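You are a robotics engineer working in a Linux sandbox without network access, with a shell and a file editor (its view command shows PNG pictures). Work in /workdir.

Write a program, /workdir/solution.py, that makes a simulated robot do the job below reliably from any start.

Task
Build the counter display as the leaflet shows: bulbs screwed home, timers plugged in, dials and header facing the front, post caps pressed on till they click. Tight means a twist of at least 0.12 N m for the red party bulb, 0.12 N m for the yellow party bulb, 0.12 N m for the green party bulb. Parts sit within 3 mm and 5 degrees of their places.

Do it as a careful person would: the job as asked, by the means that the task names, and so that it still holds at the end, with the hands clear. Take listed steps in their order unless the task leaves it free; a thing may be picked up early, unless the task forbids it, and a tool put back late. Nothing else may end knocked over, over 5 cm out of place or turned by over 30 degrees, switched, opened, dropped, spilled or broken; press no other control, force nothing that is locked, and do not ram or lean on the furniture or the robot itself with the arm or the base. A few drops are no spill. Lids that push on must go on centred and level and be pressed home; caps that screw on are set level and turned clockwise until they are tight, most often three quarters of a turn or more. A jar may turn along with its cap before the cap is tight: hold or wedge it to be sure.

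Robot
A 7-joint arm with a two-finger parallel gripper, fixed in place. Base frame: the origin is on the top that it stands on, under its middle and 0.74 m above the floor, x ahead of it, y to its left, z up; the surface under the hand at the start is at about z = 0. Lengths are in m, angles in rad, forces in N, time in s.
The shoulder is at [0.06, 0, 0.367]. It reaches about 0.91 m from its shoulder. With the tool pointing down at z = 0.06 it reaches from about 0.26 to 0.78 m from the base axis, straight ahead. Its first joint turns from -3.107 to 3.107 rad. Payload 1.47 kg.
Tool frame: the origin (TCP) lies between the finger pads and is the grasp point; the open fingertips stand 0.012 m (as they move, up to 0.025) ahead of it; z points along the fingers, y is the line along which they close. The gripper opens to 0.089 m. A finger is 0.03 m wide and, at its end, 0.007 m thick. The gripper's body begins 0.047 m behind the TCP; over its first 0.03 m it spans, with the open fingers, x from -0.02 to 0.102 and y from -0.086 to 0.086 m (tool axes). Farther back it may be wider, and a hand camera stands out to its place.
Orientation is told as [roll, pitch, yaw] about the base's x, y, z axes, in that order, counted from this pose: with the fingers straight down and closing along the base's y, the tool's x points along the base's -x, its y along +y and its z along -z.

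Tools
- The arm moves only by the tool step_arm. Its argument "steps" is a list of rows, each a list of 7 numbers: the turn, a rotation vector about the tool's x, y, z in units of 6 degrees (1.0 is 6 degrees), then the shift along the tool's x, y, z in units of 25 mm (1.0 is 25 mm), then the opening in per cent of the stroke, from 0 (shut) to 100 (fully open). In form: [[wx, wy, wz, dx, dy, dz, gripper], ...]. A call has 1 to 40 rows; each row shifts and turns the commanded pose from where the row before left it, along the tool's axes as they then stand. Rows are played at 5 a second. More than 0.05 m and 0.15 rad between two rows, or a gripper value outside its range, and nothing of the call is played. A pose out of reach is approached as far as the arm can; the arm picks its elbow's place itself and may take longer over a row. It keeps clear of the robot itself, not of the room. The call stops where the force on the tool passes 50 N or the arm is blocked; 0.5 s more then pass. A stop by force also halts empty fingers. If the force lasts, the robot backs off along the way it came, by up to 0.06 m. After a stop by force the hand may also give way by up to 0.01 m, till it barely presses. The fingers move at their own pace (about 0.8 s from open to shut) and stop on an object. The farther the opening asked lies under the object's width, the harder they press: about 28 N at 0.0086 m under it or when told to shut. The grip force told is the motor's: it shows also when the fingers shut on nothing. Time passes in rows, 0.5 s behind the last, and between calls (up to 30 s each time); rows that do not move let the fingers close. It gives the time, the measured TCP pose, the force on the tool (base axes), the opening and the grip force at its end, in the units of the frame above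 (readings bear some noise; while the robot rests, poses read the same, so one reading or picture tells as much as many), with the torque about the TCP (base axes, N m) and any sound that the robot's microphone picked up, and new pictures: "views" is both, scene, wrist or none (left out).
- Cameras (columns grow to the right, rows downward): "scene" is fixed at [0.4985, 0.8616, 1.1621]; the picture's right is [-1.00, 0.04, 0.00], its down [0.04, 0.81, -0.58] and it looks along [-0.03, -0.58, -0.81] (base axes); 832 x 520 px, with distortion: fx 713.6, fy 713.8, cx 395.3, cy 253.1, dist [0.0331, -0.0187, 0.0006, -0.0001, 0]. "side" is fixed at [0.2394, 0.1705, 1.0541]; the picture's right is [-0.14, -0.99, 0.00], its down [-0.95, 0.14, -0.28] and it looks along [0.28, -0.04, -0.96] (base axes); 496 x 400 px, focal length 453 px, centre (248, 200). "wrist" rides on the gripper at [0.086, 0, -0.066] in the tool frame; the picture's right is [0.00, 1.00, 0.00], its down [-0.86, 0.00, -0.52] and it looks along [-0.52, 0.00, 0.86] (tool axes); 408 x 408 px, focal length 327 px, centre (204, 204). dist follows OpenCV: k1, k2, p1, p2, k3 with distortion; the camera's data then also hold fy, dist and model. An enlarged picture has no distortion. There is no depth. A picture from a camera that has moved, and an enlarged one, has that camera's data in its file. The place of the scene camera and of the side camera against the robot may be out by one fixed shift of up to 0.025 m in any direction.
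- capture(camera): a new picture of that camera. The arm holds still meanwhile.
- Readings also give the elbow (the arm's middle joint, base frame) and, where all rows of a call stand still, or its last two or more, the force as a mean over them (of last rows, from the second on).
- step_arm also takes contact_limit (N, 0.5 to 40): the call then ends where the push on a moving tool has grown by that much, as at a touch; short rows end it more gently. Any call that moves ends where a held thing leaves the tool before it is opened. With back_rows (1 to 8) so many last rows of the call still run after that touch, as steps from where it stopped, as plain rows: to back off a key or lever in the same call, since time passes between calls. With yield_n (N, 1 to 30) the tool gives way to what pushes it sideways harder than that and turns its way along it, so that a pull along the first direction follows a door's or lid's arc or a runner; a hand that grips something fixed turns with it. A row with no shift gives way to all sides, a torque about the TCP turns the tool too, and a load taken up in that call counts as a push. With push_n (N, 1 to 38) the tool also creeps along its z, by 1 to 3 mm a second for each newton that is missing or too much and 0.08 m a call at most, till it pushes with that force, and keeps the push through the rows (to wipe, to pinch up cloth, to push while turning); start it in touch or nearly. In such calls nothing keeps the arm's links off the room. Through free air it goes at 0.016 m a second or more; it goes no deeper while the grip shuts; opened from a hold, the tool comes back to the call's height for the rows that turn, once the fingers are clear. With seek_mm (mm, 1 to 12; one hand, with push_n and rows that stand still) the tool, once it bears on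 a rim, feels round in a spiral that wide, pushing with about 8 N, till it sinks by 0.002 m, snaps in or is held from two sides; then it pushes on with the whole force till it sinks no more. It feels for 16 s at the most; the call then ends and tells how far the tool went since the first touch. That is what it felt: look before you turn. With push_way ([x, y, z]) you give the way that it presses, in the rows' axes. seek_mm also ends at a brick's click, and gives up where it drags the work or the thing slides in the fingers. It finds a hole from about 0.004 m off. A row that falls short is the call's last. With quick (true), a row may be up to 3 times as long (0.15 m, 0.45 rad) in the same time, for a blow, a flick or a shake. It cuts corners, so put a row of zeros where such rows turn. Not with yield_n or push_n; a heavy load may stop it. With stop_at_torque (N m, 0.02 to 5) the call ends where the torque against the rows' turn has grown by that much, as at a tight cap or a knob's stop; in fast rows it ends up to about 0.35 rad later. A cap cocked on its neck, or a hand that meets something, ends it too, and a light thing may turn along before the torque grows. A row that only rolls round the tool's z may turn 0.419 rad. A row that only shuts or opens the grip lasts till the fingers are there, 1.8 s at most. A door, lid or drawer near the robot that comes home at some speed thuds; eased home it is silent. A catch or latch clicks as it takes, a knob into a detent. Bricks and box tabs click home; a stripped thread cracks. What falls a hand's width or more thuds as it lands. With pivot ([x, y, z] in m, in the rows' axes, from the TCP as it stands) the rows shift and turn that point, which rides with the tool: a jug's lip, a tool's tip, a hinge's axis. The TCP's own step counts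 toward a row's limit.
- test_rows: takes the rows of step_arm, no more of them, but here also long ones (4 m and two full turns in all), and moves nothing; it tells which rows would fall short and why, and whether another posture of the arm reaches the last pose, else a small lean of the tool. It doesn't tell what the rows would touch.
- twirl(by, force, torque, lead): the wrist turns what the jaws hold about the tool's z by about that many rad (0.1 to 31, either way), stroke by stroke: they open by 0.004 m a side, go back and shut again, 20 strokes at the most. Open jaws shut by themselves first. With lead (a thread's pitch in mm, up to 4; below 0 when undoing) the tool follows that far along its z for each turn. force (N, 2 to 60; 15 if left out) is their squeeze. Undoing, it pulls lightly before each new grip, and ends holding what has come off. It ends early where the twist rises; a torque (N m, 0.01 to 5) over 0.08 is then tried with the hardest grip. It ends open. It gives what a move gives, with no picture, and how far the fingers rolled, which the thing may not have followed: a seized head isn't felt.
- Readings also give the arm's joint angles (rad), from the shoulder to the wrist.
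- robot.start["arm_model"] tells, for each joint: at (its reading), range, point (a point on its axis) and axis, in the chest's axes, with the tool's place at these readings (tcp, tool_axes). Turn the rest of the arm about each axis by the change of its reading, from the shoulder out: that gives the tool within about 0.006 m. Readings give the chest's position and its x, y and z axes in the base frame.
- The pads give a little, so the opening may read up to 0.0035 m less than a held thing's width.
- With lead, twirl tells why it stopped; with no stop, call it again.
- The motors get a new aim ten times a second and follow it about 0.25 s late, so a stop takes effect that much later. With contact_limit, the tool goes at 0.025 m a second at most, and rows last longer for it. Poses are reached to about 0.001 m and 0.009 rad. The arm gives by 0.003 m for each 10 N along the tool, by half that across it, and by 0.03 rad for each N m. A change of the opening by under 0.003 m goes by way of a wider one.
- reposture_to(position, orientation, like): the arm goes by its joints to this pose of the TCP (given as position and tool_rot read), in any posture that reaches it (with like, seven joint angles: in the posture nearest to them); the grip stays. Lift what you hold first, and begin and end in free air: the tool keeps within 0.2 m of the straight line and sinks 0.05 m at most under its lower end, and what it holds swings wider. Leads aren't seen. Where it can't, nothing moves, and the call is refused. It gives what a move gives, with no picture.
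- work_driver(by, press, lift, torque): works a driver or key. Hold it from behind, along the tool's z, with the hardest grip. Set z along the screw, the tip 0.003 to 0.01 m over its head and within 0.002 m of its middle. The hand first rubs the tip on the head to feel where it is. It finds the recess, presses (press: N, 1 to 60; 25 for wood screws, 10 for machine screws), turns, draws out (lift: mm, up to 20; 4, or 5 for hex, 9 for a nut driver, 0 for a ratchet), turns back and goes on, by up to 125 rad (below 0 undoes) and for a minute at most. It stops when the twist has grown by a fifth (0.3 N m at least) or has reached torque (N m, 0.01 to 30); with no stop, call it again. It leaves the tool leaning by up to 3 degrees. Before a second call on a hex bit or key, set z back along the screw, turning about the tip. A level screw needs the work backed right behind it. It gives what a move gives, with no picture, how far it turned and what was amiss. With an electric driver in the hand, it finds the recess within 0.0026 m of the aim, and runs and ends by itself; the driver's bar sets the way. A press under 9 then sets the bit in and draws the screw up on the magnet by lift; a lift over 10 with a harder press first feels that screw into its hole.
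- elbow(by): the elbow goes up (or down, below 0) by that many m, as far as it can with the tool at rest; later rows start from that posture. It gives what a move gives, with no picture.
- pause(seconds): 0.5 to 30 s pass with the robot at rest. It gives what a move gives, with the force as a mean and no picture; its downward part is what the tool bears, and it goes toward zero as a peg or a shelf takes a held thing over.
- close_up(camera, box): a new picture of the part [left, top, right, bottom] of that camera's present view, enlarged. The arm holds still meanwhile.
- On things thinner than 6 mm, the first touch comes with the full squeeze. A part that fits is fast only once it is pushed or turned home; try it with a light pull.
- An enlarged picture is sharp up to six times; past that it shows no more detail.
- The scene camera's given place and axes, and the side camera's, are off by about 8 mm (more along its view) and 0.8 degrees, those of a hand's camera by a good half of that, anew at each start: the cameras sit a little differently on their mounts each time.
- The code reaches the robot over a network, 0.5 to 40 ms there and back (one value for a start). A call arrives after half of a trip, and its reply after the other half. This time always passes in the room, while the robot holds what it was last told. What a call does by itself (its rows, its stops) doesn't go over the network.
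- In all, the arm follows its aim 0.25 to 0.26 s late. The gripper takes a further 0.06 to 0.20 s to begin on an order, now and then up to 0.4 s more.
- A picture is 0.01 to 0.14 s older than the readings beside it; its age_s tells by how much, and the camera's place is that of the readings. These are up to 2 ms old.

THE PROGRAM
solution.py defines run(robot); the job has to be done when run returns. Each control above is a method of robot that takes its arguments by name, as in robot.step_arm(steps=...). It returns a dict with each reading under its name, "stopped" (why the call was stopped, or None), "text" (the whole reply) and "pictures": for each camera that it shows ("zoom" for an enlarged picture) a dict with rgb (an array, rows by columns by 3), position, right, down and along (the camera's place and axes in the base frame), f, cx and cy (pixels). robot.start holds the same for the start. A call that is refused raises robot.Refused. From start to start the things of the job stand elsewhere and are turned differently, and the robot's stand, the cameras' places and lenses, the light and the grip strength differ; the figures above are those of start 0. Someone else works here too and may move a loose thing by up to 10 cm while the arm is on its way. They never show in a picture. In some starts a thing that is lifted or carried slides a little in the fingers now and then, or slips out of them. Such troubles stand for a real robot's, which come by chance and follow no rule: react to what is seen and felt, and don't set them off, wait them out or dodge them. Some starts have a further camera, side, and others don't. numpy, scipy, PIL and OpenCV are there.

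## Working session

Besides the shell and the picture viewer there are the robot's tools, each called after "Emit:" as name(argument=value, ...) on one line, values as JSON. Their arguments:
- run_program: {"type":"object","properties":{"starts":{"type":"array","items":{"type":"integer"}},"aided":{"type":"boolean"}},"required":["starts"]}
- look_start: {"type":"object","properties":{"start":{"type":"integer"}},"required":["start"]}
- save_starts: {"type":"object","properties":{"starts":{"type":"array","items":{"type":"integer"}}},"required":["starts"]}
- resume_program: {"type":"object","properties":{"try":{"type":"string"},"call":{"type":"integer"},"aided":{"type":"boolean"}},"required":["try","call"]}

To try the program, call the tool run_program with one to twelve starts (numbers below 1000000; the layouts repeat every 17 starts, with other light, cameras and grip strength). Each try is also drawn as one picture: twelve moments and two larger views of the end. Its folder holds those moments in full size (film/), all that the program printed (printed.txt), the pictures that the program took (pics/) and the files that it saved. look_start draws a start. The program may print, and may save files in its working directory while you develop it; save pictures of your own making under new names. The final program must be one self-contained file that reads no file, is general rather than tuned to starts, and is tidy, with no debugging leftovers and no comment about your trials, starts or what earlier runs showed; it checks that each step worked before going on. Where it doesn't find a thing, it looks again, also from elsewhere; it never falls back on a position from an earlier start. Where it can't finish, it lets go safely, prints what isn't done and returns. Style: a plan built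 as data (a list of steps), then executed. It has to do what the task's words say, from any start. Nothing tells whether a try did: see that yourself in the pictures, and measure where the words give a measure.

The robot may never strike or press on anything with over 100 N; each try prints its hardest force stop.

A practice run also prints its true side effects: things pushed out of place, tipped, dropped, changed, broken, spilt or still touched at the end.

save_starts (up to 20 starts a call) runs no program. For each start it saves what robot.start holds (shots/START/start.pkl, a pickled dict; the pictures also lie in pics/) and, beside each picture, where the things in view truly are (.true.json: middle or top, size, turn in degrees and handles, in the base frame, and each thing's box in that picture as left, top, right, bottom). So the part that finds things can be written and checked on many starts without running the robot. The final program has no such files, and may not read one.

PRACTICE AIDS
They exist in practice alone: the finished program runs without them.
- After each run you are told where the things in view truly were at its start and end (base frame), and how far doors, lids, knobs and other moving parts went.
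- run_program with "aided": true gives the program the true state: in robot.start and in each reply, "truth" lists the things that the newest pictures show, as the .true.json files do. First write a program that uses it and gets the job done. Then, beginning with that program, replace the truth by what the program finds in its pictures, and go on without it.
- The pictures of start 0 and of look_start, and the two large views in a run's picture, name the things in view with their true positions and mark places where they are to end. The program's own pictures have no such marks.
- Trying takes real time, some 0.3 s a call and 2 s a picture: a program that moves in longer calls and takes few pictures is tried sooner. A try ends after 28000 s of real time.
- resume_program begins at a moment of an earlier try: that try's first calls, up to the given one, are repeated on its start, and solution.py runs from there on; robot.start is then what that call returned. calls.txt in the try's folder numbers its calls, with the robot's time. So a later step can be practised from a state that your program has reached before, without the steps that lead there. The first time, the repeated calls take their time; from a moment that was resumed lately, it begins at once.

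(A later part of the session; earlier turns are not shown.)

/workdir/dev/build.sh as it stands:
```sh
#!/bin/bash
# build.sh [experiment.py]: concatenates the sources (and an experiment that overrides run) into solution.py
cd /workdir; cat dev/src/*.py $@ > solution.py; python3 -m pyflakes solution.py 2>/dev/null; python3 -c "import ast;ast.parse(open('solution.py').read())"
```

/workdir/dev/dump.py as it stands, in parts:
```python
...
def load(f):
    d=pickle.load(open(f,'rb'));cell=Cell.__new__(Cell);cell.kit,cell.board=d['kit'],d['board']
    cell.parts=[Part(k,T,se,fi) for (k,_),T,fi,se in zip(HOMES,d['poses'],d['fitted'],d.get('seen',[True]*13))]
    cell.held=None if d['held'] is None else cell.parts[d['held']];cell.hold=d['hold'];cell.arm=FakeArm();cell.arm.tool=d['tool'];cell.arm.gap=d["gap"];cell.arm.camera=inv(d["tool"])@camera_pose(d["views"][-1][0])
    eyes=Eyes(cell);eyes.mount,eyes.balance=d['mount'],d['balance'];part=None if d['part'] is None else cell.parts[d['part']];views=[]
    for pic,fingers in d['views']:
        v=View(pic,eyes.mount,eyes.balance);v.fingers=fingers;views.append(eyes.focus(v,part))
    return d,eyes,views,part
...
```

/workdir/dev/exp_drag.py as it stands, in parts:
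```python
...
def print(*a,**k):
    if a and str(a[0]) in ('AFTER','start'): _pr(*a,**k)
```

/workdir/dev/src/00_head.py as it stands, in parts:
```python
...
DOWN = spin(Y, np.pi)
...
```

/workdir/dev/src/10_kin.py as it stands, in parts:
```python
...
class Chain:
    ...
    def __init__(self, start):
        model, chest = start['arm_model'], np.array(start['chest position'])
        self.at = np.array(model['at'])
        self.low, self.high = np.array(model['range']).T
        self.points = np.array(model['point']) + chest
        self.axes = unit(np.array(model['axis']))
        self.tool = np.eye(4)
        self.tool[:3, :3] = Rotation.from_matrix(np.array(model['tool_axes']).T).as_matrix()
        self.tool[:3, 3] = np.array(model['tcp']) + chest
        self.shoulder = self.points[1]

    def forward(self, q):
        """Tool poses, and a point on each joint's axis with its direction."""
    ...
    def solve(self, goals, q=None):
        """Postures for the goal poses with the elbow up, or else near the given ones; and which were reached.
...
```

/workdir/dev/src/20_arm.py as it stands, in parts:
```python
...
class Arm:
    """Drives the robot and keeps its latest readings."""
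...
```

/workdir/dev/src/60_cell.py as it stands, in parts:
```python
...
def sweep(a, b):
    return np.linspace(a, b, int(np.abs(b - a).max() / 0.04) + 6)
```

```bash
cd /workdir; cat dev/src/80_build.py dev/src/90_main.py
```

```text
# ---------------------------------------------------------------- handling the parts

@dataclass
class Step:
    """Which kind of part goes where, and the methods that start it in its seat and bring it home.

    `mouth` is its pose in the kit frame as it enters its seat.
    """
    title: str
    kind: Kind
    mouth: np.ndarray
    start: str
    finish: str
    part: Part = None
    state: str = 'open'

    def goal(self, kit):
        return raised(kit @ self.mouth, -self.kind.sunk)


def fingertips_on(point, sides):
    """Poses of the shut hand, upright and leaning, with its tips on a point."""
    return np.array([hand_pose(point, side) @ spin(axis, lean) @ pose(-tip_reach(0) * Z)
                     for side in sides for axis in (X, Y) for lean in both_ways(0, 12, 24, 36, 48)])


class Builder:
    HOVER, LIFT = 0.06, 0.04
    FROM_RACK = 8.0

    def __init__(self, robot, plan):
        self.plan = plan
        self.arm = Arm(robot)
        self.cell = Cell(self.arm)
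        self.eyes = Eyes(self.cell)
        self.grip = self.taken_from = None

    def perform(self, step, tries=10):
        """Carries out a step, trying again when something goes wrong; True once it is seen to be done."""
        lost = False
        while tries > 0:
            try:
                if lost:
                    lost = False
                    self.eyes.retrace(step.part, (self.taken_from, raised(self.cell.kit @ step.mouth, -step.kind.fall)))
                    step.state = 'started' if self.is_in_seat(step) else 'open'
                if step.state == 'open':
                    if not (self.cell.held and self.cell.held.kind is step.kind):
                        self.fetch(step)
                    getattr(self, step.start)(step)
                if step.state == 'started':
                    getattr(self, step.finish)(step)
                self.confirm(step)
                return True
            except Trouble as trouble:
                print(f'{step.title}: {trouble}')
                tries -= 4 if isinstance(trouble, Stumped) else 1
                if isinstance(trouble, Lost):
                    self.release()
                    lost, step.part.seen = True, False
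        if self.cell.held:
            self.set_down(self.taken_from)
        return False

    def is_in_seat(self, step):
        """Whether the part was seen standing in its seat, if not all the way down."""
        part, kind = step.part, step.kind
        goal = kind.nearest(step.goal(self.cell.kit), part.pose)
        x, y, z = apply(inv(goal), part.pose[:3, 3])
        return part.seen and np.hypot(x, y) < 0.004 and z < kind.sunk and apart(goal, part.pose)[1] < 20 * DEG

    def confirm(self, step):
        """Looks whether the part is home.  If not, it is due for another push, or for a new start."""
        part, goal = step.part, step.goal(self.cell.kit)
        part.fitted = self.eyes.inspect(part, goal)
        if part.fitted and step.state != 'started':
            step.state = 'done'
            return
        if not part.seen:
            self.eyes.refind_plinth()
            self.eyes.search(part)
        worth_a_push = self.is_in_seat(step) and (step.state != 'pressed' or step.kind.clicks)
        step.state = 'started' if worth_a_push else 'open'
        raise Trouble('it does not sit in its place')

    def look_over(self):
        """Checks the whole display once more, and puts right what has left its place.

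        The header is not taken out any more, since the caps sit over it.  The posts are largely hidden by now; the caps
        show where they are.
        """
        cell = self.cell
        cell.open_to(STROKE)
        views = [self.eyes.look_at(apply(cell.kit, 0.1 * Z), 0.4, azimuth(cell.kit[:, 0]) + side, 35 * DEG, margin=0.04)
                 for side in (-30 * DEG, -150 * DEG)]
        for step in self.plan:
            if isinstance(step.kind, Post) or self.eyes.shows_home(step.part, step.goal(cell.kit), views):
                continue
            if not self.eyes.inspect(step.part, step.goal(cell.kit)):
                self.eyes.refind_plinth()
                self.perform(step, 1 if isinstance(step.kind, Header) else 10)

    def stand_back(self):
        """Lays down what is still in the hand, and takes the hand away from the display."""
        if self.cell.held:
            self.set_down(self.taken_from)
        if self.cell.kit is not None:
            self.eyes.look_at(apply(self.cell.kit, 0.1 * Z), 0.4, margin=0.06)

    # ------------------------------------------------------------ picking up

    def rate_grips(self, part, grips, places, taking=False):
        """What each grip costs on each short way of the part (n, m, 4, 4), at whose start the hand comes or goes."""
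        costs = np.zeros((len(grips), len(places)))
        openings = np.array([(grip.opening if taking else grip.width + 0.009, grip.width) for grip in grips])
        tools = np.array([grip.on(places) if taking else places @ grip.tool for grip in grips])
        for opening, width in np.unique(openings, axis=0):
            rows = (openings == (opening, width)).all(1)
            paths = tools[rows].reshape(-1, *places.shape[1:])
            paths = np.concatenate([paths[:, :1] @ pose(-self.HOVER * Z), paths], axis=1)
            balls = np.vstack([hand_balls(opening), finger_balls(width)])
            costs[rows] = self.cell.rate(paths, balls, self.cell.blocks(part)).reshape(-1, len(places))
        leans = tilt_of(tools[:, :, 0] @ DOWN)
        return costs + 0.5 * leans + leans ** 2

    def seatings(self, step, part, grips):
        """The ways to seat a part (its pose at the mouth, its leading corner, its way out), and their costs."""
        kind, ways, extras = step.kind, [], []
        corners = sorted({corner for grip in grips for corner in grip.corners or (0,)})
        for (turn, extra), corner in itertools.product([(turn, 0) for turn in kind.alike] + kind.makeshifts, corners):
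            mouth = self.cell.kit @ step.mouth @ turn
            extras.append([extra if corner in grip.corners else np.inf for grip in grips])
            ways.append((mouth, corner, [raised(mouth, -kind.depth), mouth @ kind.entering(corner, 0, -0.005),
                                         mouth @ kind.entering(corner, 0, kind.outlook)]))
        return ways, self.rate_grips(part, grips, np.array([way[2] for way in ways])) + np.transpose(extras)

    def lifts(self, poses):
        return np.stack([poses, raised(poses, self.LIFT)], axis=1)

    def takings(self, part):
        """The ways to take a part up: the cost, its pose, and the grip."""
        poses = part.kind.righted(part.pose) @ np.array(part.kind.alike)
        costs = self.rate_grips(part, part.kind.grips, self.lifts(poses), True)
        return [(row.min() + grip.cost, poses[row.argmin()], grip)
                for row, grip in zip(costs, part.kind.grips) if np.isfinite(row.min())]

    def direct_moves(self, step, part, takings):
        """Moves that lead straight to the seat: the cost, the part, its pose, the grip, and its pose at the end."""
        if not takings:
            return []
        ways, costs = self.seatings(step, part, [grip for *_, grip in takings])
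        return [(cost + row.min(), part, T, grip, ways[row.argmin()][2][0])
                for (cost, T, grip), row in zip(takings, costs)]

    def stopovers(self, step, part, takings):
        """Moves that put the part down where it can be taken up for its seat, or else nearer to upright."""
        kind, moves = step.kind, []
        seatings, racks = self.seatings(step, part, kind.grips)[1].min(1), self.cell.free_racks(part)
        if len(racks):
            rackings = self.rate_grips(part, kind.grips, self.lifts(racks)).min(1)
            seatings = np.minimum(seatings, self.FROM_RACK + rackings)
        seatings += [grip.cost for grip in kind.grips]
        for effort, rest, spots in self.resting_places(part):
            def handiest(offers, count):
                offers = [(cost + lean, T, grip, rest @ turn) for cost, T, grip in offers for turn in kind.alike
                          if (lean := tilt_of(rest @ turn @ grip.tool @ DOWN)) < 62 * DEG and np.isfinite(cost)]
                return sorted(offers, key=lambda offer: offer[0])[:count]

            layings, onward = handiest(takings, 180 // len(spots)), np.full(len(spots), effort)
            for cost, _, grip, lying in handiest(zip(seatings, seatings, kind.grips), 12 * bool(layings)):
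                onward = np.minimum(onward, cost + self.rate_grips(part, [grip], self.lifts(spots @ lying), True)[0])
            for cost, T, grip, lying in layings:
                row = self.rate_grips(part, [grip], self.lifts(spots @ lying))[0] + onward
                moves.append((cost + row.min(), part, T, grip, spots[row.argmin()] @ lying))
        return moves

    def resting_places(self, part):
        """The ways to put a part down: what it may cost to go on from there, its pose at a spot, and the spots."""
        spots, racks = self.cell.free_spots(part), self.cell.free_racks(part)
        return ([(20.0 + 6 * stage, rest, spots) for stage, rest in part.kind.rests if stage in part.kind.steady]
                + [(self.FROM_RACK, np.eye(4), racks)] * bool(len(racks)))

    def clearings(self, _, part, takings):
        """Moves that put a loose neighbour elsewhere, if it bars ways to take the part, alone or with others."""
        cell, parts, moves = self.cell, self.cell.parts, []
        near = [other for other in parts
                if other.seen and not other.fitted and 0 < norm((other.place - part.place)[:2]) < 0.15]

        def ways_without(others):
            cell.parts = [each for each in parts if each not in others]
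            count, cell.parts = len(self.takings(part)), parts
            return count

        gains = [ways_without([other]) - len(takings) for other in near]
        if not any(gains):
            gains = [ways_without(near) - ways_without(set(near) - {other}) for other in near]
        for other, gain in zip(near, gains):
            steps = [step for step in self.plan if step.kind is other.kind and step.state != 'done']
            if gain > 0 and steps:
                moves += [(cost - 3 * np.log(gain), *move)
                          for cost, *move in self.stopovers(steps[0], other, self.takings(other))
                          if apart(move[-1], other.pose)[0] > 0.05]
        return moves

    def choose(self, step):
        """The part to take next, the grip, and where to put it down if it is not to go straight to the step's seat.

        Where the hand has missed again and again, it first makes room.
        """
        parts = [part for part in self.cell.parts if part.kind is step.kind and not part.fitted]
        parts = [step.part] if step.part in parts else parts
        for part in parts:
            if not part.seen:
                self.eyes.search(part)
        takings = {part: self.takings(part) for part in parts if part.seen}
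        planners = [self.direct_moves, self.stopovers, self.clearings]
        if sum(norm(miss[:3, 3] - part.place) < 0.07 for miss, _ in self.cell.misses for part in takings) > 3:
            planners, self.cell.misses = [self.clearings] + planners[:2], []
        for plan_moves in planners:
            moves = [move for part, ways in takings.items() for move in plan_moves(step, part, ways)]
            for cost, part, T, grip, end in sorted(moves, key=lambda move: move[0])[:40]:
                if np.isfinite(cost) and self.arm.can_reach(grip.on(T)) and self.arm.can_reach(end @ grip.tool):
                    part.pose = T
                    return part, grip, None if plan_moves == self.direct_moves else end
        step.part = None
        for part in takings:
            believed = part.pose
            self.eyes.review(part.place)
            unmoved = part.seen and is_near(part.kind.nearest(part.pose, believed), believed, 0.005, 0.1)
            if unmoved and not isinstance(part.kind, Header):
                self.shove(part)
        raise Stumped('there is no way to take hold of it' if takings else 'it is nowhere to be seen')

    def slides(self, part):
        """Motions in which a part can slide over the surface under it; first those that open the most grips on it."""
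        cell, kind, place = self.cell, part.kind, part.place
        motions = np.array([[pose(place + share * length * way, share * angle * Z) @ pose(-place)
                             for share in np.linspace(0, 1, 12)]
                            for way in (cell.kit @ turns(12))[:, :3, 0] for length in (0.007, 0.015, 0.03, 0.06, 0.11)
                            if abs(cell.level(place + (length + 0.01) * way) - part.bottom) < 0.012
                            for angle in both_ways(0, 35 * part.is_on_plinth)])
        if not len(motions):
            return []
        gaps = room(np.concatenate(motions) @ part.pose, kind.balls, cell.props(part, part.bottom)).reshape(-1, 12)
        free = gaps.min(1) > min(gaps[0, 0], 0.001) - 0.001
        motions, gaps = motions[free, -1], gaps[free, -1]
        counts = [np.isfinite(self.rate_grips(part, kind.grips, self.lifts(M @ part.pose @ kind.alike), True)).sum()
                  for M in motions]
        return motions[np.argsort(-np.sqrt(counts) - 50 * gaps)]

    def shoves(self, part):
        """Ways to slide a part: the poses of the shut hand to choose from, its motion, and whether it presses on top.

        The fingertips take a part along by its top only on the smooth plinth; elsewhere they push it from behind.
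        """
        blocks = moved(part.pose, part.kind.blocks)
        for motion in self.slides(part):
            if part.is_on_plinth and isinstance(part.kind, Card) and abs(part.pose[2, 1]) > 0.5:
                yield fingertips_on((*part.place[:2], top_of(blocks)), np.arange(12) * 30 * DEG), motion, True
            elif not turn_of(motion).any():
                way = unit(motion[:3, 3])
                behind = part.place - np.arange(0, 0.2, 0.001)[:, None] * way
                gaps = np.min([distances(behind, *piece) for piece in blocks], axis=0)
                for gap, sides in ((0.013, FACES), (0.02, FACES + np.pi / 2)):
                    tools = fingertips_on((*behind[np.argmax(gaps > gap), :2], part.bottom), azimuth(way) + sides)
                    yield tools[room(tools, hand_balls(0), blocks) > 0.001], pose(0.006 * way) @ motion, False

    def shove(self, part):
        """Slides a part that cannot be gripped into the open, and looks how it lies then."""
        arm, cell = self.arm, self.cell
        for tools, motion, pressing in self.shoves(part):
            paths = np.stack([raised(tools, 0.06), raised(tools, 0.008), raised(motion @ tools, 0.008)], axis=1)
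            costs = cell.rate(paths, hand_balls(0), cell.blocks(part), 0.002) + np.abs(tools[:, 2, :2]) @ (3, 1)
            if np.isfinite(costs).any():
                tool = tools[costs.argmin()]
< truncated lines 276-324 >
...e(apply(inv(arm.tool), target[:3, 3]) * (1, 0, 1)) @ inv(grip.tool)
            arm.set_opening(0.0)
            complaint = 'the fingers did not close on the part'
            if 0.55 * grip.width < arm.gap < grip.width + 0.003:
                self.grip, self.taken_from, arm.width = grip, part.pose @ spin(X, grip.tip), grip.width
                self.cell.carry(part, hold)
                if arm.move(raised(arm.tool, self.LIFT), pace=0.005, contact_limit=14):
                    return
                complaint = 'the part is stuck'
                arm.move(target, pace=0.003, contact_limit=20)
                self.release()
            arm.set_opening(grip.opening)
        self.cell.misses.append((target, 3))
        arm.glide(target @ pose(-self.HOVER * Z), pace=0.01)
        self.eyes.review(part.place)
        raise Trouble(complaint)

    # ------------------------------------------------------------ putting down

    def put(self, *poses, **options):
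        """Moves the held part through poses; True if nothing stopped it."""
        return self.arm.move(*(T @ inv(self.cell.hold) for T in poses), **options)

    def sunk(self, mouth):
        return mouth[2, 3] - (self.arm.tool @ self.cell.hold)[2, 3]

    def release(self):
        """Notes that the hand is empty."""
        self.cell.held.pose, self.arm.width = self.arm.tool @ self.cell.hold, 0.0
        self.cell.carry(None, None)

    def let_go(self):
        self.release()
        self.arm.set_opening(self.grip.width + 0.009)
        self.withdraw()

    def withdraw(self):
        arm = self.arm
        goal = arm.tool @ pose(-0.055 * Z)
        arm.glide(goal, pace=0.015)
        if apart(arm.tool, goal)[0] > 0.004:
            arm.glide(goal, pace=0.015)

    def feel(self):
        """Lets the held part, which bears on the rim of a hole, feel round for the way in."""
        arm = self.arm
        arm.play(arm.still(2), push_n=6, seek_mm=4, push_way=arm.downward())

    def check_hold(self, view):
        """Measures how the part lies in the hand; a card between the pads shows the camera too little for that."""
        if not self.grip.is_flat:
            self.eyes.check_hold(view, self.grip.rolls, self.taken_from @ self.grip.tool)

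    def present_grip(self):
        return replace(self.grip, tool=inv(self.cell.hold))

    def set_down(self, wish):
        """Lowers the held part till it touches, and lets go: as wished if the hand can, or else where there is room."""
        part, kind = self.cell.held, self.cell.held.kind
        options = [(0, wish)] + [(effort, spot @ rest @ turn) for effort, rest, spots in self.resting_places(part)
                                 for spot in spots for turn in kind.alike]
        extras, places = map(np.array, zip(*options))
        T = places[np.argmin(self.rate_grips(part, [self.present_grip()], self.lifts(places))[0] + extras)]
        self.cell.travel(raised(T, self.LIFT) @ inv(self.cell.hold))
        self.check_hold(self.eyes.view())
        if self.put(raised(T, 0.015), pace=0.005, contact_limit=4):
            self.put(raised(T, -0.01), pace=0.002, contact_limit=3)
        if self.sunk(T) < -0.004 and tilt_of(T) < 0.3 and not self.grip.is_flat:
            self.feel()
        self.let_go()
        part.pose = raised(part.pose, T[2, 3] - part.pose[2, 3])

    # ------------------------------------------------------------ starting a part in its seat

    def line_up(self, step):
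        """Brings the held part over its seat and looks at both; gives its pose at the mouth and the leading corner."""
        cell, eyes = self.cell, self.eyes
        for _ in range(4):
            hold, kit = cell.hold, cell.kit
            ways, costs = self.seatings(step, cell.held, [self.present_grip()])
            if not np.isfinite(costs.min()):
                break
            mouth, corner, way = ways[costs.argmin()]
            cell.travel(way[-1] @ inv(hold))
            view = eyes.view()
            self.check_hold(view)
            if not eyes.check_plinth(view):
                eyes.refind_plinth()
            elif is_near(hold, cell.hold, 0.008, 0.06):
                return cell.kit @ inv(kit) @ mouth, corner
        self.set_down(self.taken_from)
        raise Trouble('it lies badly in the hand')

    def push_in(self, step, mouth):
        """Pushes the part down as far as it goes with the force that suits it."""
        arm, kind = self.arm, step.kind
        if kind.depth - self.sunk(mouth) > 0.015:
            arm.move(raised(arm.tool, self.sunk(mouth) - kind.depth + 0.005), pace=0.005, contact_limit=kind.push)
        for _ in range(3):
            arm.move(raised(arm.tool, self.sunk(mouth) - kind.depth - 0.012), pace=0.002, contact_limit=kind.push)
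            if self.sunk(mouth) > kind.depth - (0.008 if kind.clicks else 0.002):
                break

    def back_out(self, mouth):
        """Lifts the part off a seat that it does not enter, and notes that the hand fared badly there."""
        self.cell.misses.append((raised(mouth, -self.cell.held.kind.depth) @ self.grip.tool, 1))
        self.arm.glide(raised(self.arm.tool, max(self.sunk(mouth), 0) + 0.03), pace=0.008)

    def lower_in(self, step):
        """Lowers the held part into the mouth of its seat, feeling for it if need be, and pushes it in."""
        arm, kind = self.arm, step.kind
        arm.clicked = False
        for aside in (0, 0.0007, -0.0007):
            mouth = self.line_up(step)[0] @ pose(aside * Y)
            if self.put(raised(mouth, 0.007), pace=0.005, contact_limit=kind.touch + 2):
                for _ in range(2):
                    if self.sunk(mouth) < -0.003:
                        self.put(raised(mouth, -kind.probe), pace=0.0015, contact_limit=kind.touch)
            if self.sunk(mouth) < kind.bite:
                self.feel()
            if self.sunk(mouth) > kind.bite:
                self.push_in(step, mouth)
            if kind.bite < self.sunk(mouth) < kind.depth + 0.009 or (kind.clicks and arm.clicked):
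                step.state = 'home' if (arm.clicked if kind.clicks else kind.depth == kind.sunk) else 'started'
                return self.let_go()
            self.back_out(mouth)
        self.set_down(self.taken_from)
        raise Trouble('it does not find its seat')

    def ease_in(self, step):
        """Lowers the header level into both grooves.

        A corner that catches would turn it in the fingers, so it goes in short steps, and aside if it starts to twist.
        """
        arm, kind = self.arm, step.kind
        mouth, idle, top, twists = self.line_up(step)[0], arm.torque, 0.024, 0

        def twist():
            return (arm.torque - idle) @ mouth[:3, 1]

        for x, y in ((0, 0), (1, 0), (0, 1), (0, -1), (2, 0), (1, 1), (1, -1), (-1, 0), (3, 0)):
            aim = mouth @ pose((x * np.copysign(0.003, twists), y * 0.0025, 0))
            if all(self.put(raised(aim, height), contact_limit=kind.touch) and abs(twist()) < 0.12
                   for height in np.arange(top, -kind.probe, -0.002)):
                self.push_in(step, mouth)
                break
            twists += twist()
            arm.glide(raised(arm.tool, 0.007))
            top = -self.sunk(mouth)
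        if self.sunk(mouth) > kind.bite:
            step.state = 'home'
            return self.let_go()
        self.back_out(mouth)
        self.set_down(self.taken_from)
        raise Trouble('it does not find its grooves')

    def hook_in(self, step):
        """Hooks one lower corner of a ticket into its slot, brings it up to the slot's end, levels it and lowers it."""
        arm, kind = self.arm, step.kind
        if 0 in self.grip.corners:
            return self.lower_in(step)
        mouth, corner = self.line_up(step)

        def hang(inset, height, slope=1.0, **options):
            return self.put(pose(aside * mouth[:3, 1]) @ mouth @ kind.entering(corner, inset, height, slope), **options)

        def corner_place():
            x, _, z = apply(inv(mouth) @ arm.tool @ self.cell.hold, corner * kind.HALF * X)
            return kind.HALF - corner * x, z

        def is_at_end(stops):
            """The farther a stop is from where the slot should end, the more often it has to recur."""
            repeats = sum(abs(stop - stops[-1]) < 0.0005 + kind.SLACK / 4 for stop in stops)
            return repeats > np.searchsorted((0.0008, 0.0015 + kind.SLACK), abs(stops[-1]))

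        height, clear, stops = -kind.HOOK, 0.008, []
        for aside in (0, 0.001, -0.001, 0):
            if hang(0.004, clear, pace=0.005, contact_limit=5) and hang(0.004, height, pace=0.0015, contact_limit=3.5):
                break
            clear = corner_place()[1] + 0.006
        else:
            # A corner that is stopped wherever it is tried has met the slot's bottom: the ticket hangs that much lower.
            slide = corner_place()[1] + kind.depth
            if slide < 0.02:
                self.cell.carry(self.cell.held, inv(arm.tool) @ raised(arm.tool @ self.cell.hold, -slide))
            height = corner_place()[1] + 0.004
            hang(0.004, height)
        for force in np.arange(1.6, 3.7, 0.4):
            if hang(-0.007 - 2 * kind.SLACK, height, pace=0.0007, contact_limit=force):
                break
            stops.append(corner_place()[0] + kind.SLACK)
            if is_at_end(stops):
                hang(stops[-1], height, 0, turn=kind.SLOPE / 10, contact_limit=4)
                hang(stops[-1], 0.003 - kind.depth, 0, pace=0.002, contact_limit=4)
                if self.sunk(mouth) > 0.002:
                    self.push_in(step, mouth)
                if self.sunk(mouth) > kind.bite:
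                    step.state = 'home'
                    return self.let_go()
                break
        self.back_out(mouth)
        self.set_down(self.taken_from)
        raise Trouble('it does not find its slot')

    # ------------------------------------------------------------ bringing a part home

    def press_home(self, step):
        """Presses on the middle of the part's top with the tips of the shut fingers."""
        arm, cell, kind = self.arm, self.cell, step.kind
        cell.open_to(0.0)
        tools = fingertips_on(apply(step.goal(cell.kit), kind.top), azimuth(cell.kit[:, 0]) + np.array((0, np.pi)))
        costs = cell.rate(np.stack([raised(tools, 0.04), tools], axis=1), hand_balls(0), cell.blocks(step.part), -0.002)
        tool = tools[np.argmin(costs + 3 * tilt_of(tools @ DOWN))]
        above = raised(tool, 0.025 + step.part.pose[2, 3] - step.goal(cell.kit)[2, 3])
        cell.travel(above)
        arm.move(raised(tool, -0.01), pace=0.003, contact_limit=4)
        arm.move(raised(tool, -0.02), pace=0.001, contact_limit=kind.press - 6)
        step.state, step.part.pose = 'pressed', step.goal(cell.kit)
        arm.glide(raised(above, 0.02), pace=0.015)
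        cell.open_to(0.06)

    def screw_home(self, step):
        """Turns a bulb clockwise, stroke by stroke, till it is tight; the camera keeps away from the robot."""
        arm, cell, kind = self.arm, self.cell, step.kind
        swing, wide, firm, twist = 1.5, 2 * kind.RADIUS + 0.012, 2 * kind.RADIUS - 0.0045, 0.2
        globe = apply(raised(step.goal(cell.kit), 0.006), kind.anchor)
        tool = hand_pose(globe, azimuth(globe - arm.chain.shoulder) + swing)
        cell.open_to(wide)
        cell.travel(raised(tool, self.HOVER))
        arm.picture()
        if not arm.move(tool, pace=0.005, contact_limit=4):
            self.withdraw()
            return
        for _ in range(9):
            arm.opening = firm
            nudge_in = [[0, 0, 0, 0, 0, 0.0007 / 0.025, arm.per_cent()]]
            tight = not arm.play(arm.still() + nudge_in + arm.roll(2 * swing, 0.2), stop_at_torque=twist)
            tight = tight and not arm.play(arm.roll(0.5, 0.04), stop_at_torque=twist)
            arm.set_opening(wide)
            if tight:
                step.state, step.part.pose = 'home', step.goal(cell.kit)
                return self.withdraw()
            back = wrap(azimuth(tool[:, 0]) - azimuth(arm.tool[:, 0]) - swing) + swing
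            arm.play(arm.roll(-back, 0.4))
            arm.glide(tool)
        self.withdraw()


# ---------------------------------------------------------------- the job

BULBS = {'red': Bulb(RED), 'yellow': Bulb(YELLOW), 'green': Bulb(GREEN)}
TICKETS = {'red': Ticket(RED), 'yellow': Ticket(YELLOW), 'green': Ticket(GREEN)}
TIMER, POST, HEADER, CAP = Timer(), Post(), Header(BLUE), Cap(ORANGE)
SIDES = ('left', 'right')
POST_TOP = PLINTH_TOP + Post.LENGTH

# The places that the kit board has for its parts; they only tell where to look first.
HOMES = ([(BULBS[colour], pose((0.245, y, BOARD_TOP))) for colour, y in zip(BULBS, (0.16, -0.02, 0.07))]
         + [(TIMER, pose((0.36, y, BOARD_TOP + 0.003))) for y in (0.015, 0.145)]
         + [(TICKETS[colour], pose(foot)) for colour, foot in zip(TICKETS, TICKET_RACKS)]
         + [(POST, pose((-0.325, y, BOARD_TOP))) for y in (0.03, 0.13)]
         + [(HEADER, pose((-0.395, 0.09, BOARD_TOP), np.pi / 2 * Z))]
         + [(CAP, pose((x, -0.045, BOARD_TOP))) for x in (-0.31, -0.24)])


def make_plan():
    """The leaflet's steps in their order."""
    return ([Step(f'screw in the {colour} bulb', BULBS[colour], pose(top), 'lower_in', 'screw_home')
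             for colour, top in zip(BULBS, LAMPS)]
            + [Step(f'plug in the {side} timer', TIMER, pose(top), 'lower_in', 'press_home')
               for side, top in zip(SIDES, OUTLETS)]
            + [Step(f'slot in the {colour} ticket', TICKETS[colour], pose(top), 'hook_in', 'press_home')
               for colour, top in zip(TICKETS, SLOTS)]
            + [Step(f'stand up the {side} post', POST, pose(top) @ turn, 'lower_in', 'press_home')
               for side, top, turn in zip(SIDES, SLEEVES, turns(2))]
            + [Step('slide in the header', HEADER, pose((0, SLEEVES[0][1], POST_TOP)), 'ease_in', 'press_home')]
            + [Step(f'press on the {side} cap', CAP, pose((*top[:2], POST_TOP)), 'lower_in', 'press_home')
               for side, top in zip(SIDES, SLEEVES)])


def build(builder):
    """Goes through the plan.  Among parts of one sort, one that gives trouble gets another turn after the others."""
    builder.eyes.survey(HOMES)
    for _, steps in itertools.groupby(builder.plan, lambda step: type(step.kind)):
        troubled = [step for step in list(steps) if not builder.perform(step)]
        if not all(builder.perform(step) for step in troubled):
            return
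    builder.look_over()


def run(robot):
    builder = Builder(robot, make_plan())
    for stage in (build, Builder.stand_back):
        try:
            stage(builder)
        except (Trouble, robot.Refused) as trouble:
            print(f'Stopped: {trouble}')
    left = [step.title for step in builder.plan if step.state != 'done']
    print('Not done: ' + '; '.join(left) if left else 'The display is built.')
```

```bash
cd /workdir; python3 - <<'E'
import pickle,numpy as np
d=pickle.load(open('runs/064_start279/d0077_spot1.pkl','rb'))
T=d['tool']
open('dev/exp_rep.py','w').write('''
def run(robot):
    np.set_printoptions(suppress=True,precision=3)
    print(list(robot.start))
    import pickle
    s=dict(robot.start);s.update({k:v for k,v in START.items()})
    robot.start.update(START)
    arm=Arm(robot)
    goal=np.array(%r)
    q=arm.chain.solve(goal[None])[0][0]
    print('from',arm.q,arm.tool[:3,3],robot.start['time']);print('like',q,goal[:3,3])
    print(arm.chain.forward(sweep(arm.q,q))[0][::4,:3,3])
    orientation = Rotation.from_matrix((goal @ DOWN)[:3, :3]).as_euler('xyz')
    r=robot.reposture_to(position=goal[:3, 3].tolist(), orientation=orientation.tolist(), like=q.tolist())
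    print(r['text'])
'''%(T.tolist(),))
import glob
f=sorted(glob.glob('shots/*/start.pkl'))[0]
s=pickle.load(open(f,'rb'))
open('dev/exp_rep.py','a').write('START=%r\n'%({'arm_model':s['arm_model'],'chest position':s['chest position']},))
E
bash dev/build.sh dev/exp_rep.py
```

```text
(no output)
```

Emit:
resume_program(try="064_start279", call=75, aided=true)

```text
start 279: the program ran to its end; ended at 132 s after 1 calls; force stops 0; side effects: none; picture: runs/065_start279/film.png
truly, at the start (base frame, m): grooved post middle [0.286, 0.145, 0.098], turned -90.0 degrees; grooved post middle [0.386, 0.145, 0.098], turned -90.0 degrees; header board middle [0.346, 0.215, 0.074], turned 0.0 degrees; red price ticket middle [0.371, 0.065, 0.027], turned -90.0 degrees; yellow price ticket middle [0.441, 0.065, 0.027], turned -90.0 degrees; green price ticket middle [0.301, 0.065, 0.027], turned -90.0 degrees; post cap middle [0.211, 0.13, 0.018], turned -90.0 degrees; post cap middle [0.211, 0.06, 0.018], turned -90.0 degrees; red party bulb middle [0.416, -0.425, 0.048], turned -90.0 degrees; yellow party bulb middle [0.254, -0.442, 0.048], turned -141.0 degrees; green party bulb middle [0.326, -0.425, 0.048], turned -90.0 degrees; dial timer middle [0.271, -0.54, 0.04], turned -90.0 degrees; dial timer middle [0.401, -0.54, 0.04], turned -90.0 degrees; shipping label middle [0.243, 0.365, 0.075], turned -90.0 degrees; label feeder middle [0.269, 0.365, 0.038], turned -90.0 degrees; display leaflet middle [0.596, -0.18, 0.133], turned -90.0 degrees
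truly, at the end (base frame, m): grooved post middle [0.286, 0.145, 0.098], turned -90.0 degrees; grooved post middle [0.386, 0.145, 0.098], turned -90.0 degrees; header board middle [0.346, 0.215, 0.074], turned 0.0 degrees; red price ticket middle [0.371, 0.065, 0.027], turned -90.0 degrees; yellow price ticket middle [0.441, 0.065, 0.027], turned -90.0 degrees; green price ticket middle [0.301, 0.065, 0.027], turned -90.0 degrees; post cap middle [0.211, 0.13, 0.018], turned -90.0 degrees; post cap middle [0.211, 0.06, 0.018], turned -90.0 degrees; red party bulb middle [0.261, -0.108, 0.083], turned -58.0 degrees; yellow party bulb middle [0.254, -0.442, 0.048], turned -141.0 degrees; green party bulb middle [0.326, -0.425, 0.048], turned -90.0 degrees; dial timer middle [0.271, -0.54, 0.04], turned -90.0 degrees; dial timer middle [0.401, -0.54, 0.04], turned -90.0 degrees; display plinth middle [0.256, -0.18, 0.04], turned -90.0 degrees; display kit board middle [0.326, -0.18, 0.019], turned -90.0 degrees; blue tape gun middle [0.332, -0.716, 0.029], turned 2.0 degrees
['stopped', 'text', 'time', 'position', 'tool_rot', 'force', 'mean force', 'ft_torque', 'finger_gap', 'grasp_force', 'joint angles', 'elbow', "joints allow a turn about the tool's z of", 'chest position', 'chest axes', 'truth', 'pictures', 'arm_model']
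from [ 0.017 -0.536  0.042  2.812 -0.309  1.077 -0.822] [ 0.297 -0.045  0.233] 130.3
like [-1.159  0.372  0.001  2.195  0.006  0.575 -0.664] [ 0.254 -0.442  0.128]
[[ 0.297 -0.046  0.233]
 [ 0.319 -0.071  0.23 ]
 [ 0.338 -0.104  0.225]
 [ 0.352 -0.145  0.218]
 [ 0.359 -0.194  0.207]
 [ 0.356 -0.247  0.195]
 [ 0.343 -0.304  0.179]
 [ 0.317 -0.361  0.161]
 [ 0.278 -0.416  0.14 ]]
time: 132.5
position: [0.2542, -0.4418, 0.1278]
tool_rot: [-0.005, 0.005, 2.642]
force: [-0.7, 0.6, -0.6]
ft_torque: [0.05, 0.03, -0.04]
finger_gap: 0.0601
grasp_force: 0.0
joint angles: [-1.154, 0.374, -0.005, 2.197, 0.017, 0.571, -0.674]
elbow: [0.1219, -0.14, 0.6207]
chest position: [0.0, -0.0001, 0.367]
chest axes: [[1.0, -0.0001, 0.0], [0.0001, 1.0, 0.0], [0.0, 0.0, 1.0]]
```

```bash
cd /workdir; bash dev/build.sh; for s in 273 280; do echo == $s; grep -v '~stopped' runs/064_start$s/printed.txt | awk '/== screw in the red/{p=1} /== screw in the yellow/{p=0} p' | cut -c1-200 | head -70; done
```

```text
== 273
== screw in the red bulb call 30 t=57
 choose 32  lean 19 seat 15 roll 0 w 45 
 spot 37 red party bulb True err [-8.6 -3.9  3.7] yaw - tilt 33.8/0 sup 1.00 n 48
 hold 44 foot shift [20.8  1.4 13.9] turn [-2.1 29.1  0.1] err [ -2.8  -3.9 -15.5] yaw - tilt 29.2/34 sup 0.46 n 73
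 hold 49 foot shift [ 6.6 -1.2 -5.2] turn [ 1.6  7.2 -0.5] err [-0.6 -9.1 -7.2] yaw - tilt 7.5/5 sup 0.39 n 63
  plinth [-0.3 -0.4] sup 0.99 n 131
 hold 52 foot shift [ 0.5 -0.6 -0.9] turn [ 0.5 -0.3 -0.2] err [-0.9 -9.9 -6.1] yaw - tilt 0.7/2 sup 0.52 n 82
  plinth [0.2 0.6] sup 0.96 n 142
 sunk 58 7.8 of 11.5
  ~moved 59 step_arm t=101 red party bulb [-69.  15. 102.] -> [-25.  59.  52.] yaw 21.0 179.0 tilt 73 tcp [-71.  19. 122.]
  ~moved 60 step_arm t=103 red party bulb [-25.  59.  52.] -> [117. 113.  26.] yaw 179.0 -19.0 tilt 73 tcp [-72.  39. 173.]
  ~moved 61 step_arm t=104 red party bulb [117. 113.  26.] -> [ 98. 136.  26.] yaw -19.0 -101.0 tilt 73 tcp [-71.  38. 173.]
 stroke 66 twist -0.01 F [ 0.  -0.6  0.4] gap 39.4 q7 1.17 tcp [-71.7   5.6 104.4] []
 stroke 70 twist 0.01 F [ 0.2 -0.3  0. ] gap 38.9 q7 1.18 tcp [-72.4   5.3 104.7] []
 stroke 74 twist -0.03 F [0.7 1.3 0.9] gap 38.8 q7 1.18 tcp [-71.3   5.6 105.1] []
 stroke 78 twist 0.03 F [0.6 0.9 0.8] gap 39.2 q7 1.16 tcp [-71.8   5.4 105.2] []
 stroke 82 twist 0.04 F [0.  0.5 0.6] gap 38.9 q7 1.17 tcp [-72.3   4.9 105. ] []
 stroke 86 twist -0.01 F [-0.4  0.2  0.4] gap 39.1 q7 1.18 tcp [-71.8   4.3 103.7] []
 stroke 90 twist 0.00 F [-0.6 -0.1  0. ] gap 39.5 q7 1.18 tcp [-72.2   4.  105. ] []
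 stroke 94 twist 0.00 F [ 0.6 -0.5 -0.2] gap 39.4 q7 1.20 tcp [-71.7   6.1 104.8] []
 stroke 98 twist 0.04 F [-0.1  0.9  0.1] gap 39.7 q7 1.19 tcp [-71.9   4.3 105. ] []
 confirm 109 False views 3 9.00 err [-167.6 -130.7   68.9] yaw - tilt 0.6/73 true off [168.3 131.7 -56.5] sup 0.15 n 32
 spot 114 red party bulb False err [-167.6 -130.8   68.9] yaw - tilt 0.6/73 sup 0.06 n 3
 study 114 - 118 red party bulb True at [ 98. 144.  35.] views 2 err [ 0.5 -0.4  0.2] yaw - tilt 73.0/73 sup 0.88 n 166 cpu 3
 find 114 red party bulb True err [ 0.5 -0.4  0.2] yaw - tilt 73.0/73 cpu 3.4
screw in the red bulb: it does not sit in its place
 choose 120  lean 28 seat 45 roll 0 w 45 
 spot 123 red party bulb True err [ 0.6 -1.1  0. ] yaw - tilt 73.0/73 sup 0.94 n 91
 hold 130 foot shift [-2.2 -0.8  1. ] turn [ 0.3 -2.  -0.2] err [-0.9 -0.5  0.1] yaw - tilt 2.1/1 sup 0.83 n 123
  touch 133 foot [-72.9   5.2  57.9] goal [-72.    5.   56.5] F [ 2.  -2.  -0.9] M [ -5. -12.  -1.] 
 sunk 134 11.2 of 11.5
 stroke 142 twist 0.05 F [ 3.  -4.   0.8] gap 44.3 q7 1.17 tcp [-71.4   6.9 105.4] [0.09]
 stroke 146 twist 0.01 F [ 3.3  0.4 -0.2] gap 44.0 q7 1.18 tcp [-71.8   5.6 104.6] [0.088]
 stroke 150 twist 0.01 F [ 3.  -0.2  0.1] gap 44.4 q7 1.18 tcp [-71.8   5.7 104.9] [0.087]
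 stroke 154 twist -0.01 F [ 2.6 -0.4 -0.3] gap 43.9 q7 1.19 tcp [-71.3   6.4 104.6] [0.086]
 stroke 158 twist -0.02 F [-0.5 -0.8  2.4] gap 44.4 q7 1.19 tcp [-71.6   5.7 104.4] [0.084]
 stroke 162 twist 0.01 F [-2.2  0.8  1.4] gap 44.0 q7 1.18 tcp [-72.    5.2 104.8] [0.083]
 tight 166 twist -0.20 F [1.4 0.7 0.4] gap 43.6 q7 -0.79 tcp [-72.3   5.5 105.5] [0.083]
 tight 167 twist -0.18 F [ 0.8 -0.3 -0.1] gap 43.6 q7 -0.76 tcp [-72.3   5.5 105.5] [0.083]
 confirm 172 True views 1 0.50 err [-0.2 -0.7  0.9] yaw - tilt 0.5/0 true off [0.2 0.2 0.5] sup 0.87 n 59
== 280
== screw in the red bulb call 32 t=54
 choose 34  lean 25 seat 15 roll 0 w 45 
 spot 38 red party bulb True err [ 5.  -7.3  6.8] yaw - tilt 40.2/0 sup 0.88 n 42
 hold 44 foot shift [ -2.4 -10.2   1.8] turn [ 9.3 -1.9  2.3] err [ 5.4 10.  -3. ] yaw - tilt 9.8/40 sup 0.60 n 49
 hold 49 foot shift [-0.9 -0.9 -0.2] turn [ 0.8 -0.9  0.2] err [ 9.3  6.5 -5.3] yaw - tilt 0.9/45 sup 0.52 n 47
  plinth [-0.5 -0.3] sup 0.95 n 103
 sunk 53 25.4 of 11.5
 hold 57 foot shift [0. 0. 0.] turn [ 0.  0. -0.] err [-9.9 -7.3 -4.5] yaw - tilt 0.4/46 sup 0.39 n 32
  plinth [0.6 0.3] sup 0.93 n 112
 sunk 60 23.2 of 11.5
 hold 65 foot shift [ 1.   0.9 -0. ] turn [-0.9  0.8 -0.3] err [  0.6 -12.7  -4.7] yaw - tilt 1.2/46 sup 0.47 n 45
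 sunk 69 24.4 of 11.5
 hold 72 foot shift [1.4 2.2 1. ] turn [-2.6  1.5  1.2] err [  4.4 -11.8   3.8] yaw - tilt 38.0/10 sup 0.52 n 49
  touch 75 foot [251.4 153.1  22.7] goal [250.7 152.6  14.8] F [-0.8 -0.8  0.9] M [-4.9 -0.7  1. ] 
  ~moved 76 step_arm t=144 red party bulb [232. 184.  48.] -> [228. 182.  48.] yaw -105.0 -106.0 tilt 13 tcp [224. 189.  72.]
  ~moved 77 step_arm t=145 red party bulb [228. 182.  48.] -> [203. 208.  26.] yaw -106.0 -73.0 tilt 73 tcp [207. 203. 122.]
screw in the red bulb: it does not find its seat
 choose 79  lean 30 seat 15 roll 0 w 45 
 spot 84 red party bulb False err [ 32.6 -35.   28.8] yaw - tilt 40.1/73 sup 0.18 n 16
 spot 84 red party bulb False err [ 32.6 -35.   28.8] yaw - tilt 40.1/73 sup 0.18 n 16
 study 84 - 89 red party bulb True at [186. 214.  35.] views 2 err [-0.7 -0.8 -0.3] yaw - tilt 71.7/73 sup 0.88 n 174 cpu 3
 find 84 red party bulb True err [-0.7 -0.8 -0.3] yaw - tilt 71.7/73 cpu 3.1
 choose 91  lean 12 seat 63 roll 0 w 45 
 spot 95 red party bulb True err [0.  0.1 0.1] yaw - tilt 71.7/73 sup 0.98 n 61
 hold 102 foot shift [ 0.5  3.7 -2.8] turn [-2.5 -2.4 -4.5] err [-1.5  0.6  0.9] yaw - tilt 5.9/1 sup 0.82 n 56
 hold 107 foot shift [ 0.   0.  -0.3] turn [-0.1 -0.   0. ] err [ 0.4 -0.1  0.5] yaw - tilt 71.6/69 sup 0.86 n 62
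  touch 110 foot [236.  191.3  16.2] goal [235.2 191.3   3.8] F [-0.7  0.8 -0.3] M [-0.7  3.5 -0. ] 
screw in the red bulb: it lies badly in the hand
 choose 114  lean 12 seat 63 roll 0 w 45 
 spot 117 red party bulb True err [0.3 1.4 0.4] yaw - tilt 71.3/73 sup 0.88 n 53
 hold 124 foot shift [-0.1  3.3 -0.7] turn [-2.1 -1.1 -4.2] err [-3.4  0.1  0.7] yaw - tilt 4.7/6 sup 0.82 n 59
 hold 128 foot shift [1.  0.  1.5] turn [-0.   2.1  0. ] err [-1.9  0.8 -1.2] yaw - tilt 71.0/75 sup 0.83 n 60
  touch 131 foot [-25.2 198.1  15.1] goal [-22.6 197.7   4.7] F [-0.2  0.5  1.1] M [-0.7 -3.5 -2. ] 
  ~moved 132 step_arm t=234 red party bulb [-49. 171.  27.] -> [-47. 170.  26.] yaw -2.0 0.0 tilt 73 tcp [-68. 159.  43.]
screw in the red bulb: it lies badly in the hand
 choose 135  lean 28 seat 45 roll 0 w 45 
 spot 138 red party bulb True err [-0.7  0.8  0.1] yaw - tilt 73.0/73 sup 0.70 n 68
 hold 144 foot shift [-1.5  3.7  1.2] turn [-3.1 -1.8  3.3] err [ 0.7 -1.4  0.9] yaw - tilt 4.9/4 sup 0.73 n 105
  plinth [0.6 0.2] sup 0.87 n 119
 hold 149 foot shift [ 0.5 -0.  -0.5] turn [-0.   0.5  0. ] err [-0.1 -0.3  0.8] yaw - tilt 0.6/2 sup 0.77 n 111
  plinth [-0.6 -0. ] sup 0.93 n 168
  touch 152 foot [-72.5   5.5  58.6] goal [-72.    5.   56.5] F [ 0.4 -0.1 -0.1] M [ 1.4 -0.  -5. ] 
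 sunk 153 11.4 of 11.5
 stroke 161 twist 0.02 F [-5.5  5.7  2.6] gap 43.9 q7 1.15 tcp [-73.1   3.6 103.1] [0.09]
 stroke 165 twist 0.00 F [ 5.2 -1.3  0.7] gap 44.7 q7 1.18 tcp [-71.8   5.9 104.5] [0.088]
 stroke 169 twist 0.01 F [ 4.5 -2.  -0.1] gap 43.5 q7 1.19 tcp [-71.8   6.1 104. ] [0.087]
 stroke 173 twist -0.02 F [-1.1  0.2  0.4] gap 44.4 q7 1.19 tcp [-72.    5.5 104.9] [0.086]
 stroke 177 twist 0.01 F [ 3.5  0.6 -0.3] gap 44.1 q7 1.20 tcp [-71.9   5.6 104.5] [0.084]
 stroke 181 twist 0.03 F [-1.7 -3.7 -0.8] gap 44.6 q7 1.20 tcp [-72.    5.7 104.4] [0.083]
 tight 185 twist -0.21 F [1.  1.3 0.3] gap 44.4 q7 -0.77 tcp [-72.7   5.6 106.6] [0.083]
 tight 186 twist -0.21 F [0.6 0.1 0.5] gap 44.4 q7 -0.74 tcp [-72.7   5.6 106.6] [0.083]
 confirm 191 True views 1 0.35 err [-0.5 -0.4  0.4] yaw - tilt 0.4/0 true off [0.1 0.3 0.5] sup 0.91 n 59
```

```bash
cd /workdir; sed -n 272,328p dev/src/80_build.py; grep -n "class Bulb" -A62 dev/src/50_parts.py
```

```text
            paths = np.stack([raised(tools, 0.06), raised(tools, 0.008), raised(motion @ tools, 0.008)], axis=1)
            costs = cell.rate(paths, hand_balls(0), cell.blocks(part), 0.002) + np.abs(tools[:, 2, :2]) @ (3, 1)
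            if np.isfinite(costs).any():
                tool = tools[costs.argmin()]
                cell.open_to(0.0)
                cell.travel(raised(tool, 0.06))
                arm.move(raised(tool, -0.012), pace=0.002, contact_limit=2)
                if pressing:
                    arm.move(motion @ arm.tool, pace=0.002, turn=0.04, push_n=3, push_way=arm.downward())
                else:
                    arm.glide(raised(arm.tool, 0.0015))
                    arm.move(motion @ arm.tool, pace=0.004, contact_limit=6)
                arm.move(raised(arm.tool, 0.06), pace=0.005, contact_limit=10)
                cell.open_to(STROKE)
                part.pose, part.seen = motion @ part.pose, False
                self.eyes.study(part, part.place)
                return

    def fetch(self, step):
        """Picks a part up in a grip that will do for its seat."""
        cell, eyes = self.cell, self.eyes
        if cell.held:
            self.set_down(self.taken_from)
        if isinstance(step.kind, Card):
            eyes.face(next(part for part in cell.parts if part.kind is step.kind))
        hidden = False
        for _ in range(8):
            part, grip, stopover = self.choose(step)
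            planned = part.pose
            cell.open_to(grip.opening)
            cell.travel(grip.on(planned) @ pose(-self.HOVER * Z))
            view = eyes.view()
            if not (eyes.track(part, view) or hidden):
                eyes.search(part, view)
                hidden = part.seen and is_near(part.kind.nearest(part.pose, planned), planned, 0.005, 0.15)
            elif is_near(grip.on(planned), grip.on(part.kind.righted(part.pose)), 0.006, 0.12):
                step.part, part.seen, hidden = part, True, False
                self.take(part, grip)
                if stopover is None:
                    return
                self.set_down(stopover)
        raise Trouble('it does not keep still')

    def take(self, part, grip):
        part.pose = part.kind.righted(part.pose)
        arm, target = self.arm, grip.on(part.pose)
        complaint = 'the hand met something on its way to the part'
        if arm.move(target @ pose(-0.05 * Z), target, pace=0.005, contact_limit=4):
            if carried(target[None], finger_balls(grip.width))[0, :, 2].min() < self.cell.level(part.place) + 0.006:
                arm.move(raised(target, -0.007), pace=0.001, contact_limit=2)
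                arm.glide(raised(arm.tool, tip_reach(grip.width) - tip_reach(grip.opening) + 0.0003))
                target[2, 3] = arm.tool[2, 3]
            hold = pose(apply(inv(arm.tool), target[:3, 3]) * (1, 0, 1)) @ inv(grip.tool)
            arm.set_opening(0.0)
            complaint = 'the fingers did not close on the part'
            if 0.55 * grip.width < arm.gap < grip.width + 0.003:
                self.grip, self.taken_from, arm.width = grip, part.pose @ spin(X, grip.tip), grip.width
177:class Bulb(Kind):
178-    anchor, RADIUS, SEAM, SLIGHT = 0.0563 * Z, 0.0222, 0.0426, both_ways(0, 4, 8, 12)
179-    blocks = [block(anchor, (0, 0, 0), RADIUS), block((0, 0, 0.02), (0, 0, 0.013), 0.007)]
180-    balls = np.array([(*anchor, RADIUS), (0, 0, 0.007, 0.007), (0, 0, 0.024, 0.01)])
181-    alike = turns(12)
182-    tumbles = [[(0, 0, 0)], [(73, 0, 0)]]
183-    play, wobble = (1e-4, 0.04, 0.04, 1e-6), (0.003, 0.003, 1e-6)
184-    depth, sunk = 0.0115, 0.0202
185-    steady = (1,)
186-    grips = (pinches(anchor, [0], 0.045, 0.060, np.arange(-45, 16, 15) * DEG, (0.020, 0.014, 0.009), rolls=SLIGHT)
187-             + lying_pinches(anchor, both_ways(0, 16, 30), 0.045, (0.012, 0.007), rolls=SLIGHT)
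188-             + lying_pinches(0.006 * Z, both_ways(0, 8), 0.014, (0.004, 0.001)))
189-
190-    def outline(self, eye):
191-        globe = ball_outline(self.anchor, self.RADIUS - fringe(eye - self.anchor), eye, self.colour.mix, 48)
192-        seam = near_side(ring(self.SEAM * Z, 0.018, self.colour.mix, 30), eye)
193-        ends = near_side(np.vstack([ring(0.0224 * Z, 0.008, BRIGHT, 24),
194-                                    ring(0.0035 * Z, 0.0065, BRIGHT, 24, either=1)]), eye)
195-        seam[:, 6:9] = ends[:, 6:9] = -Z
196-        stem = np.vstack([cone_outline((0.004, 0.0069), (0.0195, 0.0069), eye, BRIGHT, 8, either=1),
197-                          cone_outline((0.023, 0.0083), (0.029, 0.0102), eye, BRIGHT, 4, either=1),
198-                          cone_outline((0.029, 0.0102), (self.SEAM, 0.018), eye, BRIGHT, 4, either=1), ends])
199-        aside = norm(np.cross(unit(stem[:, :3] - eye), self.anchor - eye), axis=1)
200-        return np.vstack([globe[globe[:, 2] > self.SEAM],
201-                          seam[(seam[:, :3] - self.anchor) @ unit(eye - self.anchor) > 0.006],
202-                          stem[(aside > self.RADIUS + 0.001) | (eye[2] < self.anchor[2])]])
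203-
204-
205-class Timer(Kind):
206-    anchor, top, DIAL, FACE = 0.035 * Z, 0.0555 * Z, np.array((0, -0.018, 0.0555)), 0.0512
207-    HALF = np.array((0.0259, 0.0439, 0.0163))
208-    blocks = [block(anchor, HALF - 0.005, 0.005), block(DIAL - 0.004 * Z, (0.018, 0.018, 0), 0.004),
209-              block(0.011 * Z, (0.0095, 0, 0.0085), 0.0025)]
210-    balls = np.array(grid((-0.009, 0.009), (-0.027, -0.009, 0.009, 0.027), (0.037,), 0.018)
211-                     + grid((-0.0095, 0.0095), (0,), (0.003, 0.011), 0.003))
212-    tumbles = [[(0, 0, 0), (23, 0, 0), (-23, 0, 0)], [(90, 0, 0), (-90, 0, 0)], [(0, 49, 0), (0, -49, 0)],
213-               [(0, 90, 0), (0, -90, 0), (180, 0, 0)]]
214-    lookalike = turns(1) + [pose(0.035 * Z, np.pi * axis) @ pose(-0.035 * Z) for axis in (X, Y, Z)]
215-    doubts = misfits = turns(2)
216-    play = (0.003, 0.2, 0.2, 0.2)
217-    blur = 0.018
218-    depth, touch, push, press = 0.019, 10, 20, 38
219-    clicks, steady = True, (0, 1, 3)
220-    grips = (sum((pinches((0, y, 0.035), both_ways(90), 0.052, 0.066, np.arange(-180, 180, 15) * DEG, (0.011, 0.005, 0),
221-                          20 * abs(y)) for y in (0, -0.012, 0.012, -0.024, 0.024)), [])
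222-             + sum((pinches((0, y, 0.035), both_ways(90), 0.056, 0.072, both_ways(0, 15, 35), (0.016, 0.011),
223-                            12 * abs(roll), spin(Y, roll), rolls=both_ways(0, 12, 24))
224-                    for roll in both_ways(12, 24, 42, 60, 120, 138, 162)
225-                    for y in ((0,) if abs(roll) < 0.5 else (-0.026, 0.026))), [])
226-             + pinches((0, 0.024, 0.035), (0, np.pi), 0.0326, 0.050, both_ways(0, 15, 30, 45, 60, 75, 90),
227-                       (0.004, -0.002), axes=spin(X, -np.pi / 2))
228-             + pinches((0, -0.018, 0.0372), (0, np.pi), 0.0368, 0.054, both_ways(0, 20, 40, 60, 80), (0.004, -0.002), 2,
229-                       spin(X, np.pi / 2)))
230-
231-    def outline(self, eye):
232-        rim = ring(self.DIAL, 0.022, -BRIGHT, 40)
233-        details = [skyline(rim, eye) if eye[2] > self.DIAL[2] else near_side(rim, eye)]
234-        if eye[2] > self.DIAL[2]:
235-            details += [near_side(ring((*self.DIAL[:2], self.FACE), 0.022, -BRIGHT, 40), eye)]
236-            details += [ring((x, 0.023, self.FACE), 0.0025, -BRIGHT, 8) for x in (-0.0096, 0.0096)]
237-        details += [placed(pose(at), cone_outline((0.002, 0.0023), (0.018, 0.0023), eye - at, BRIGHT, 5, either=1))
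238-                    for at in (-0.0095 * X, 0.0095 * X)]
239-        details = np.vstack(details)
```

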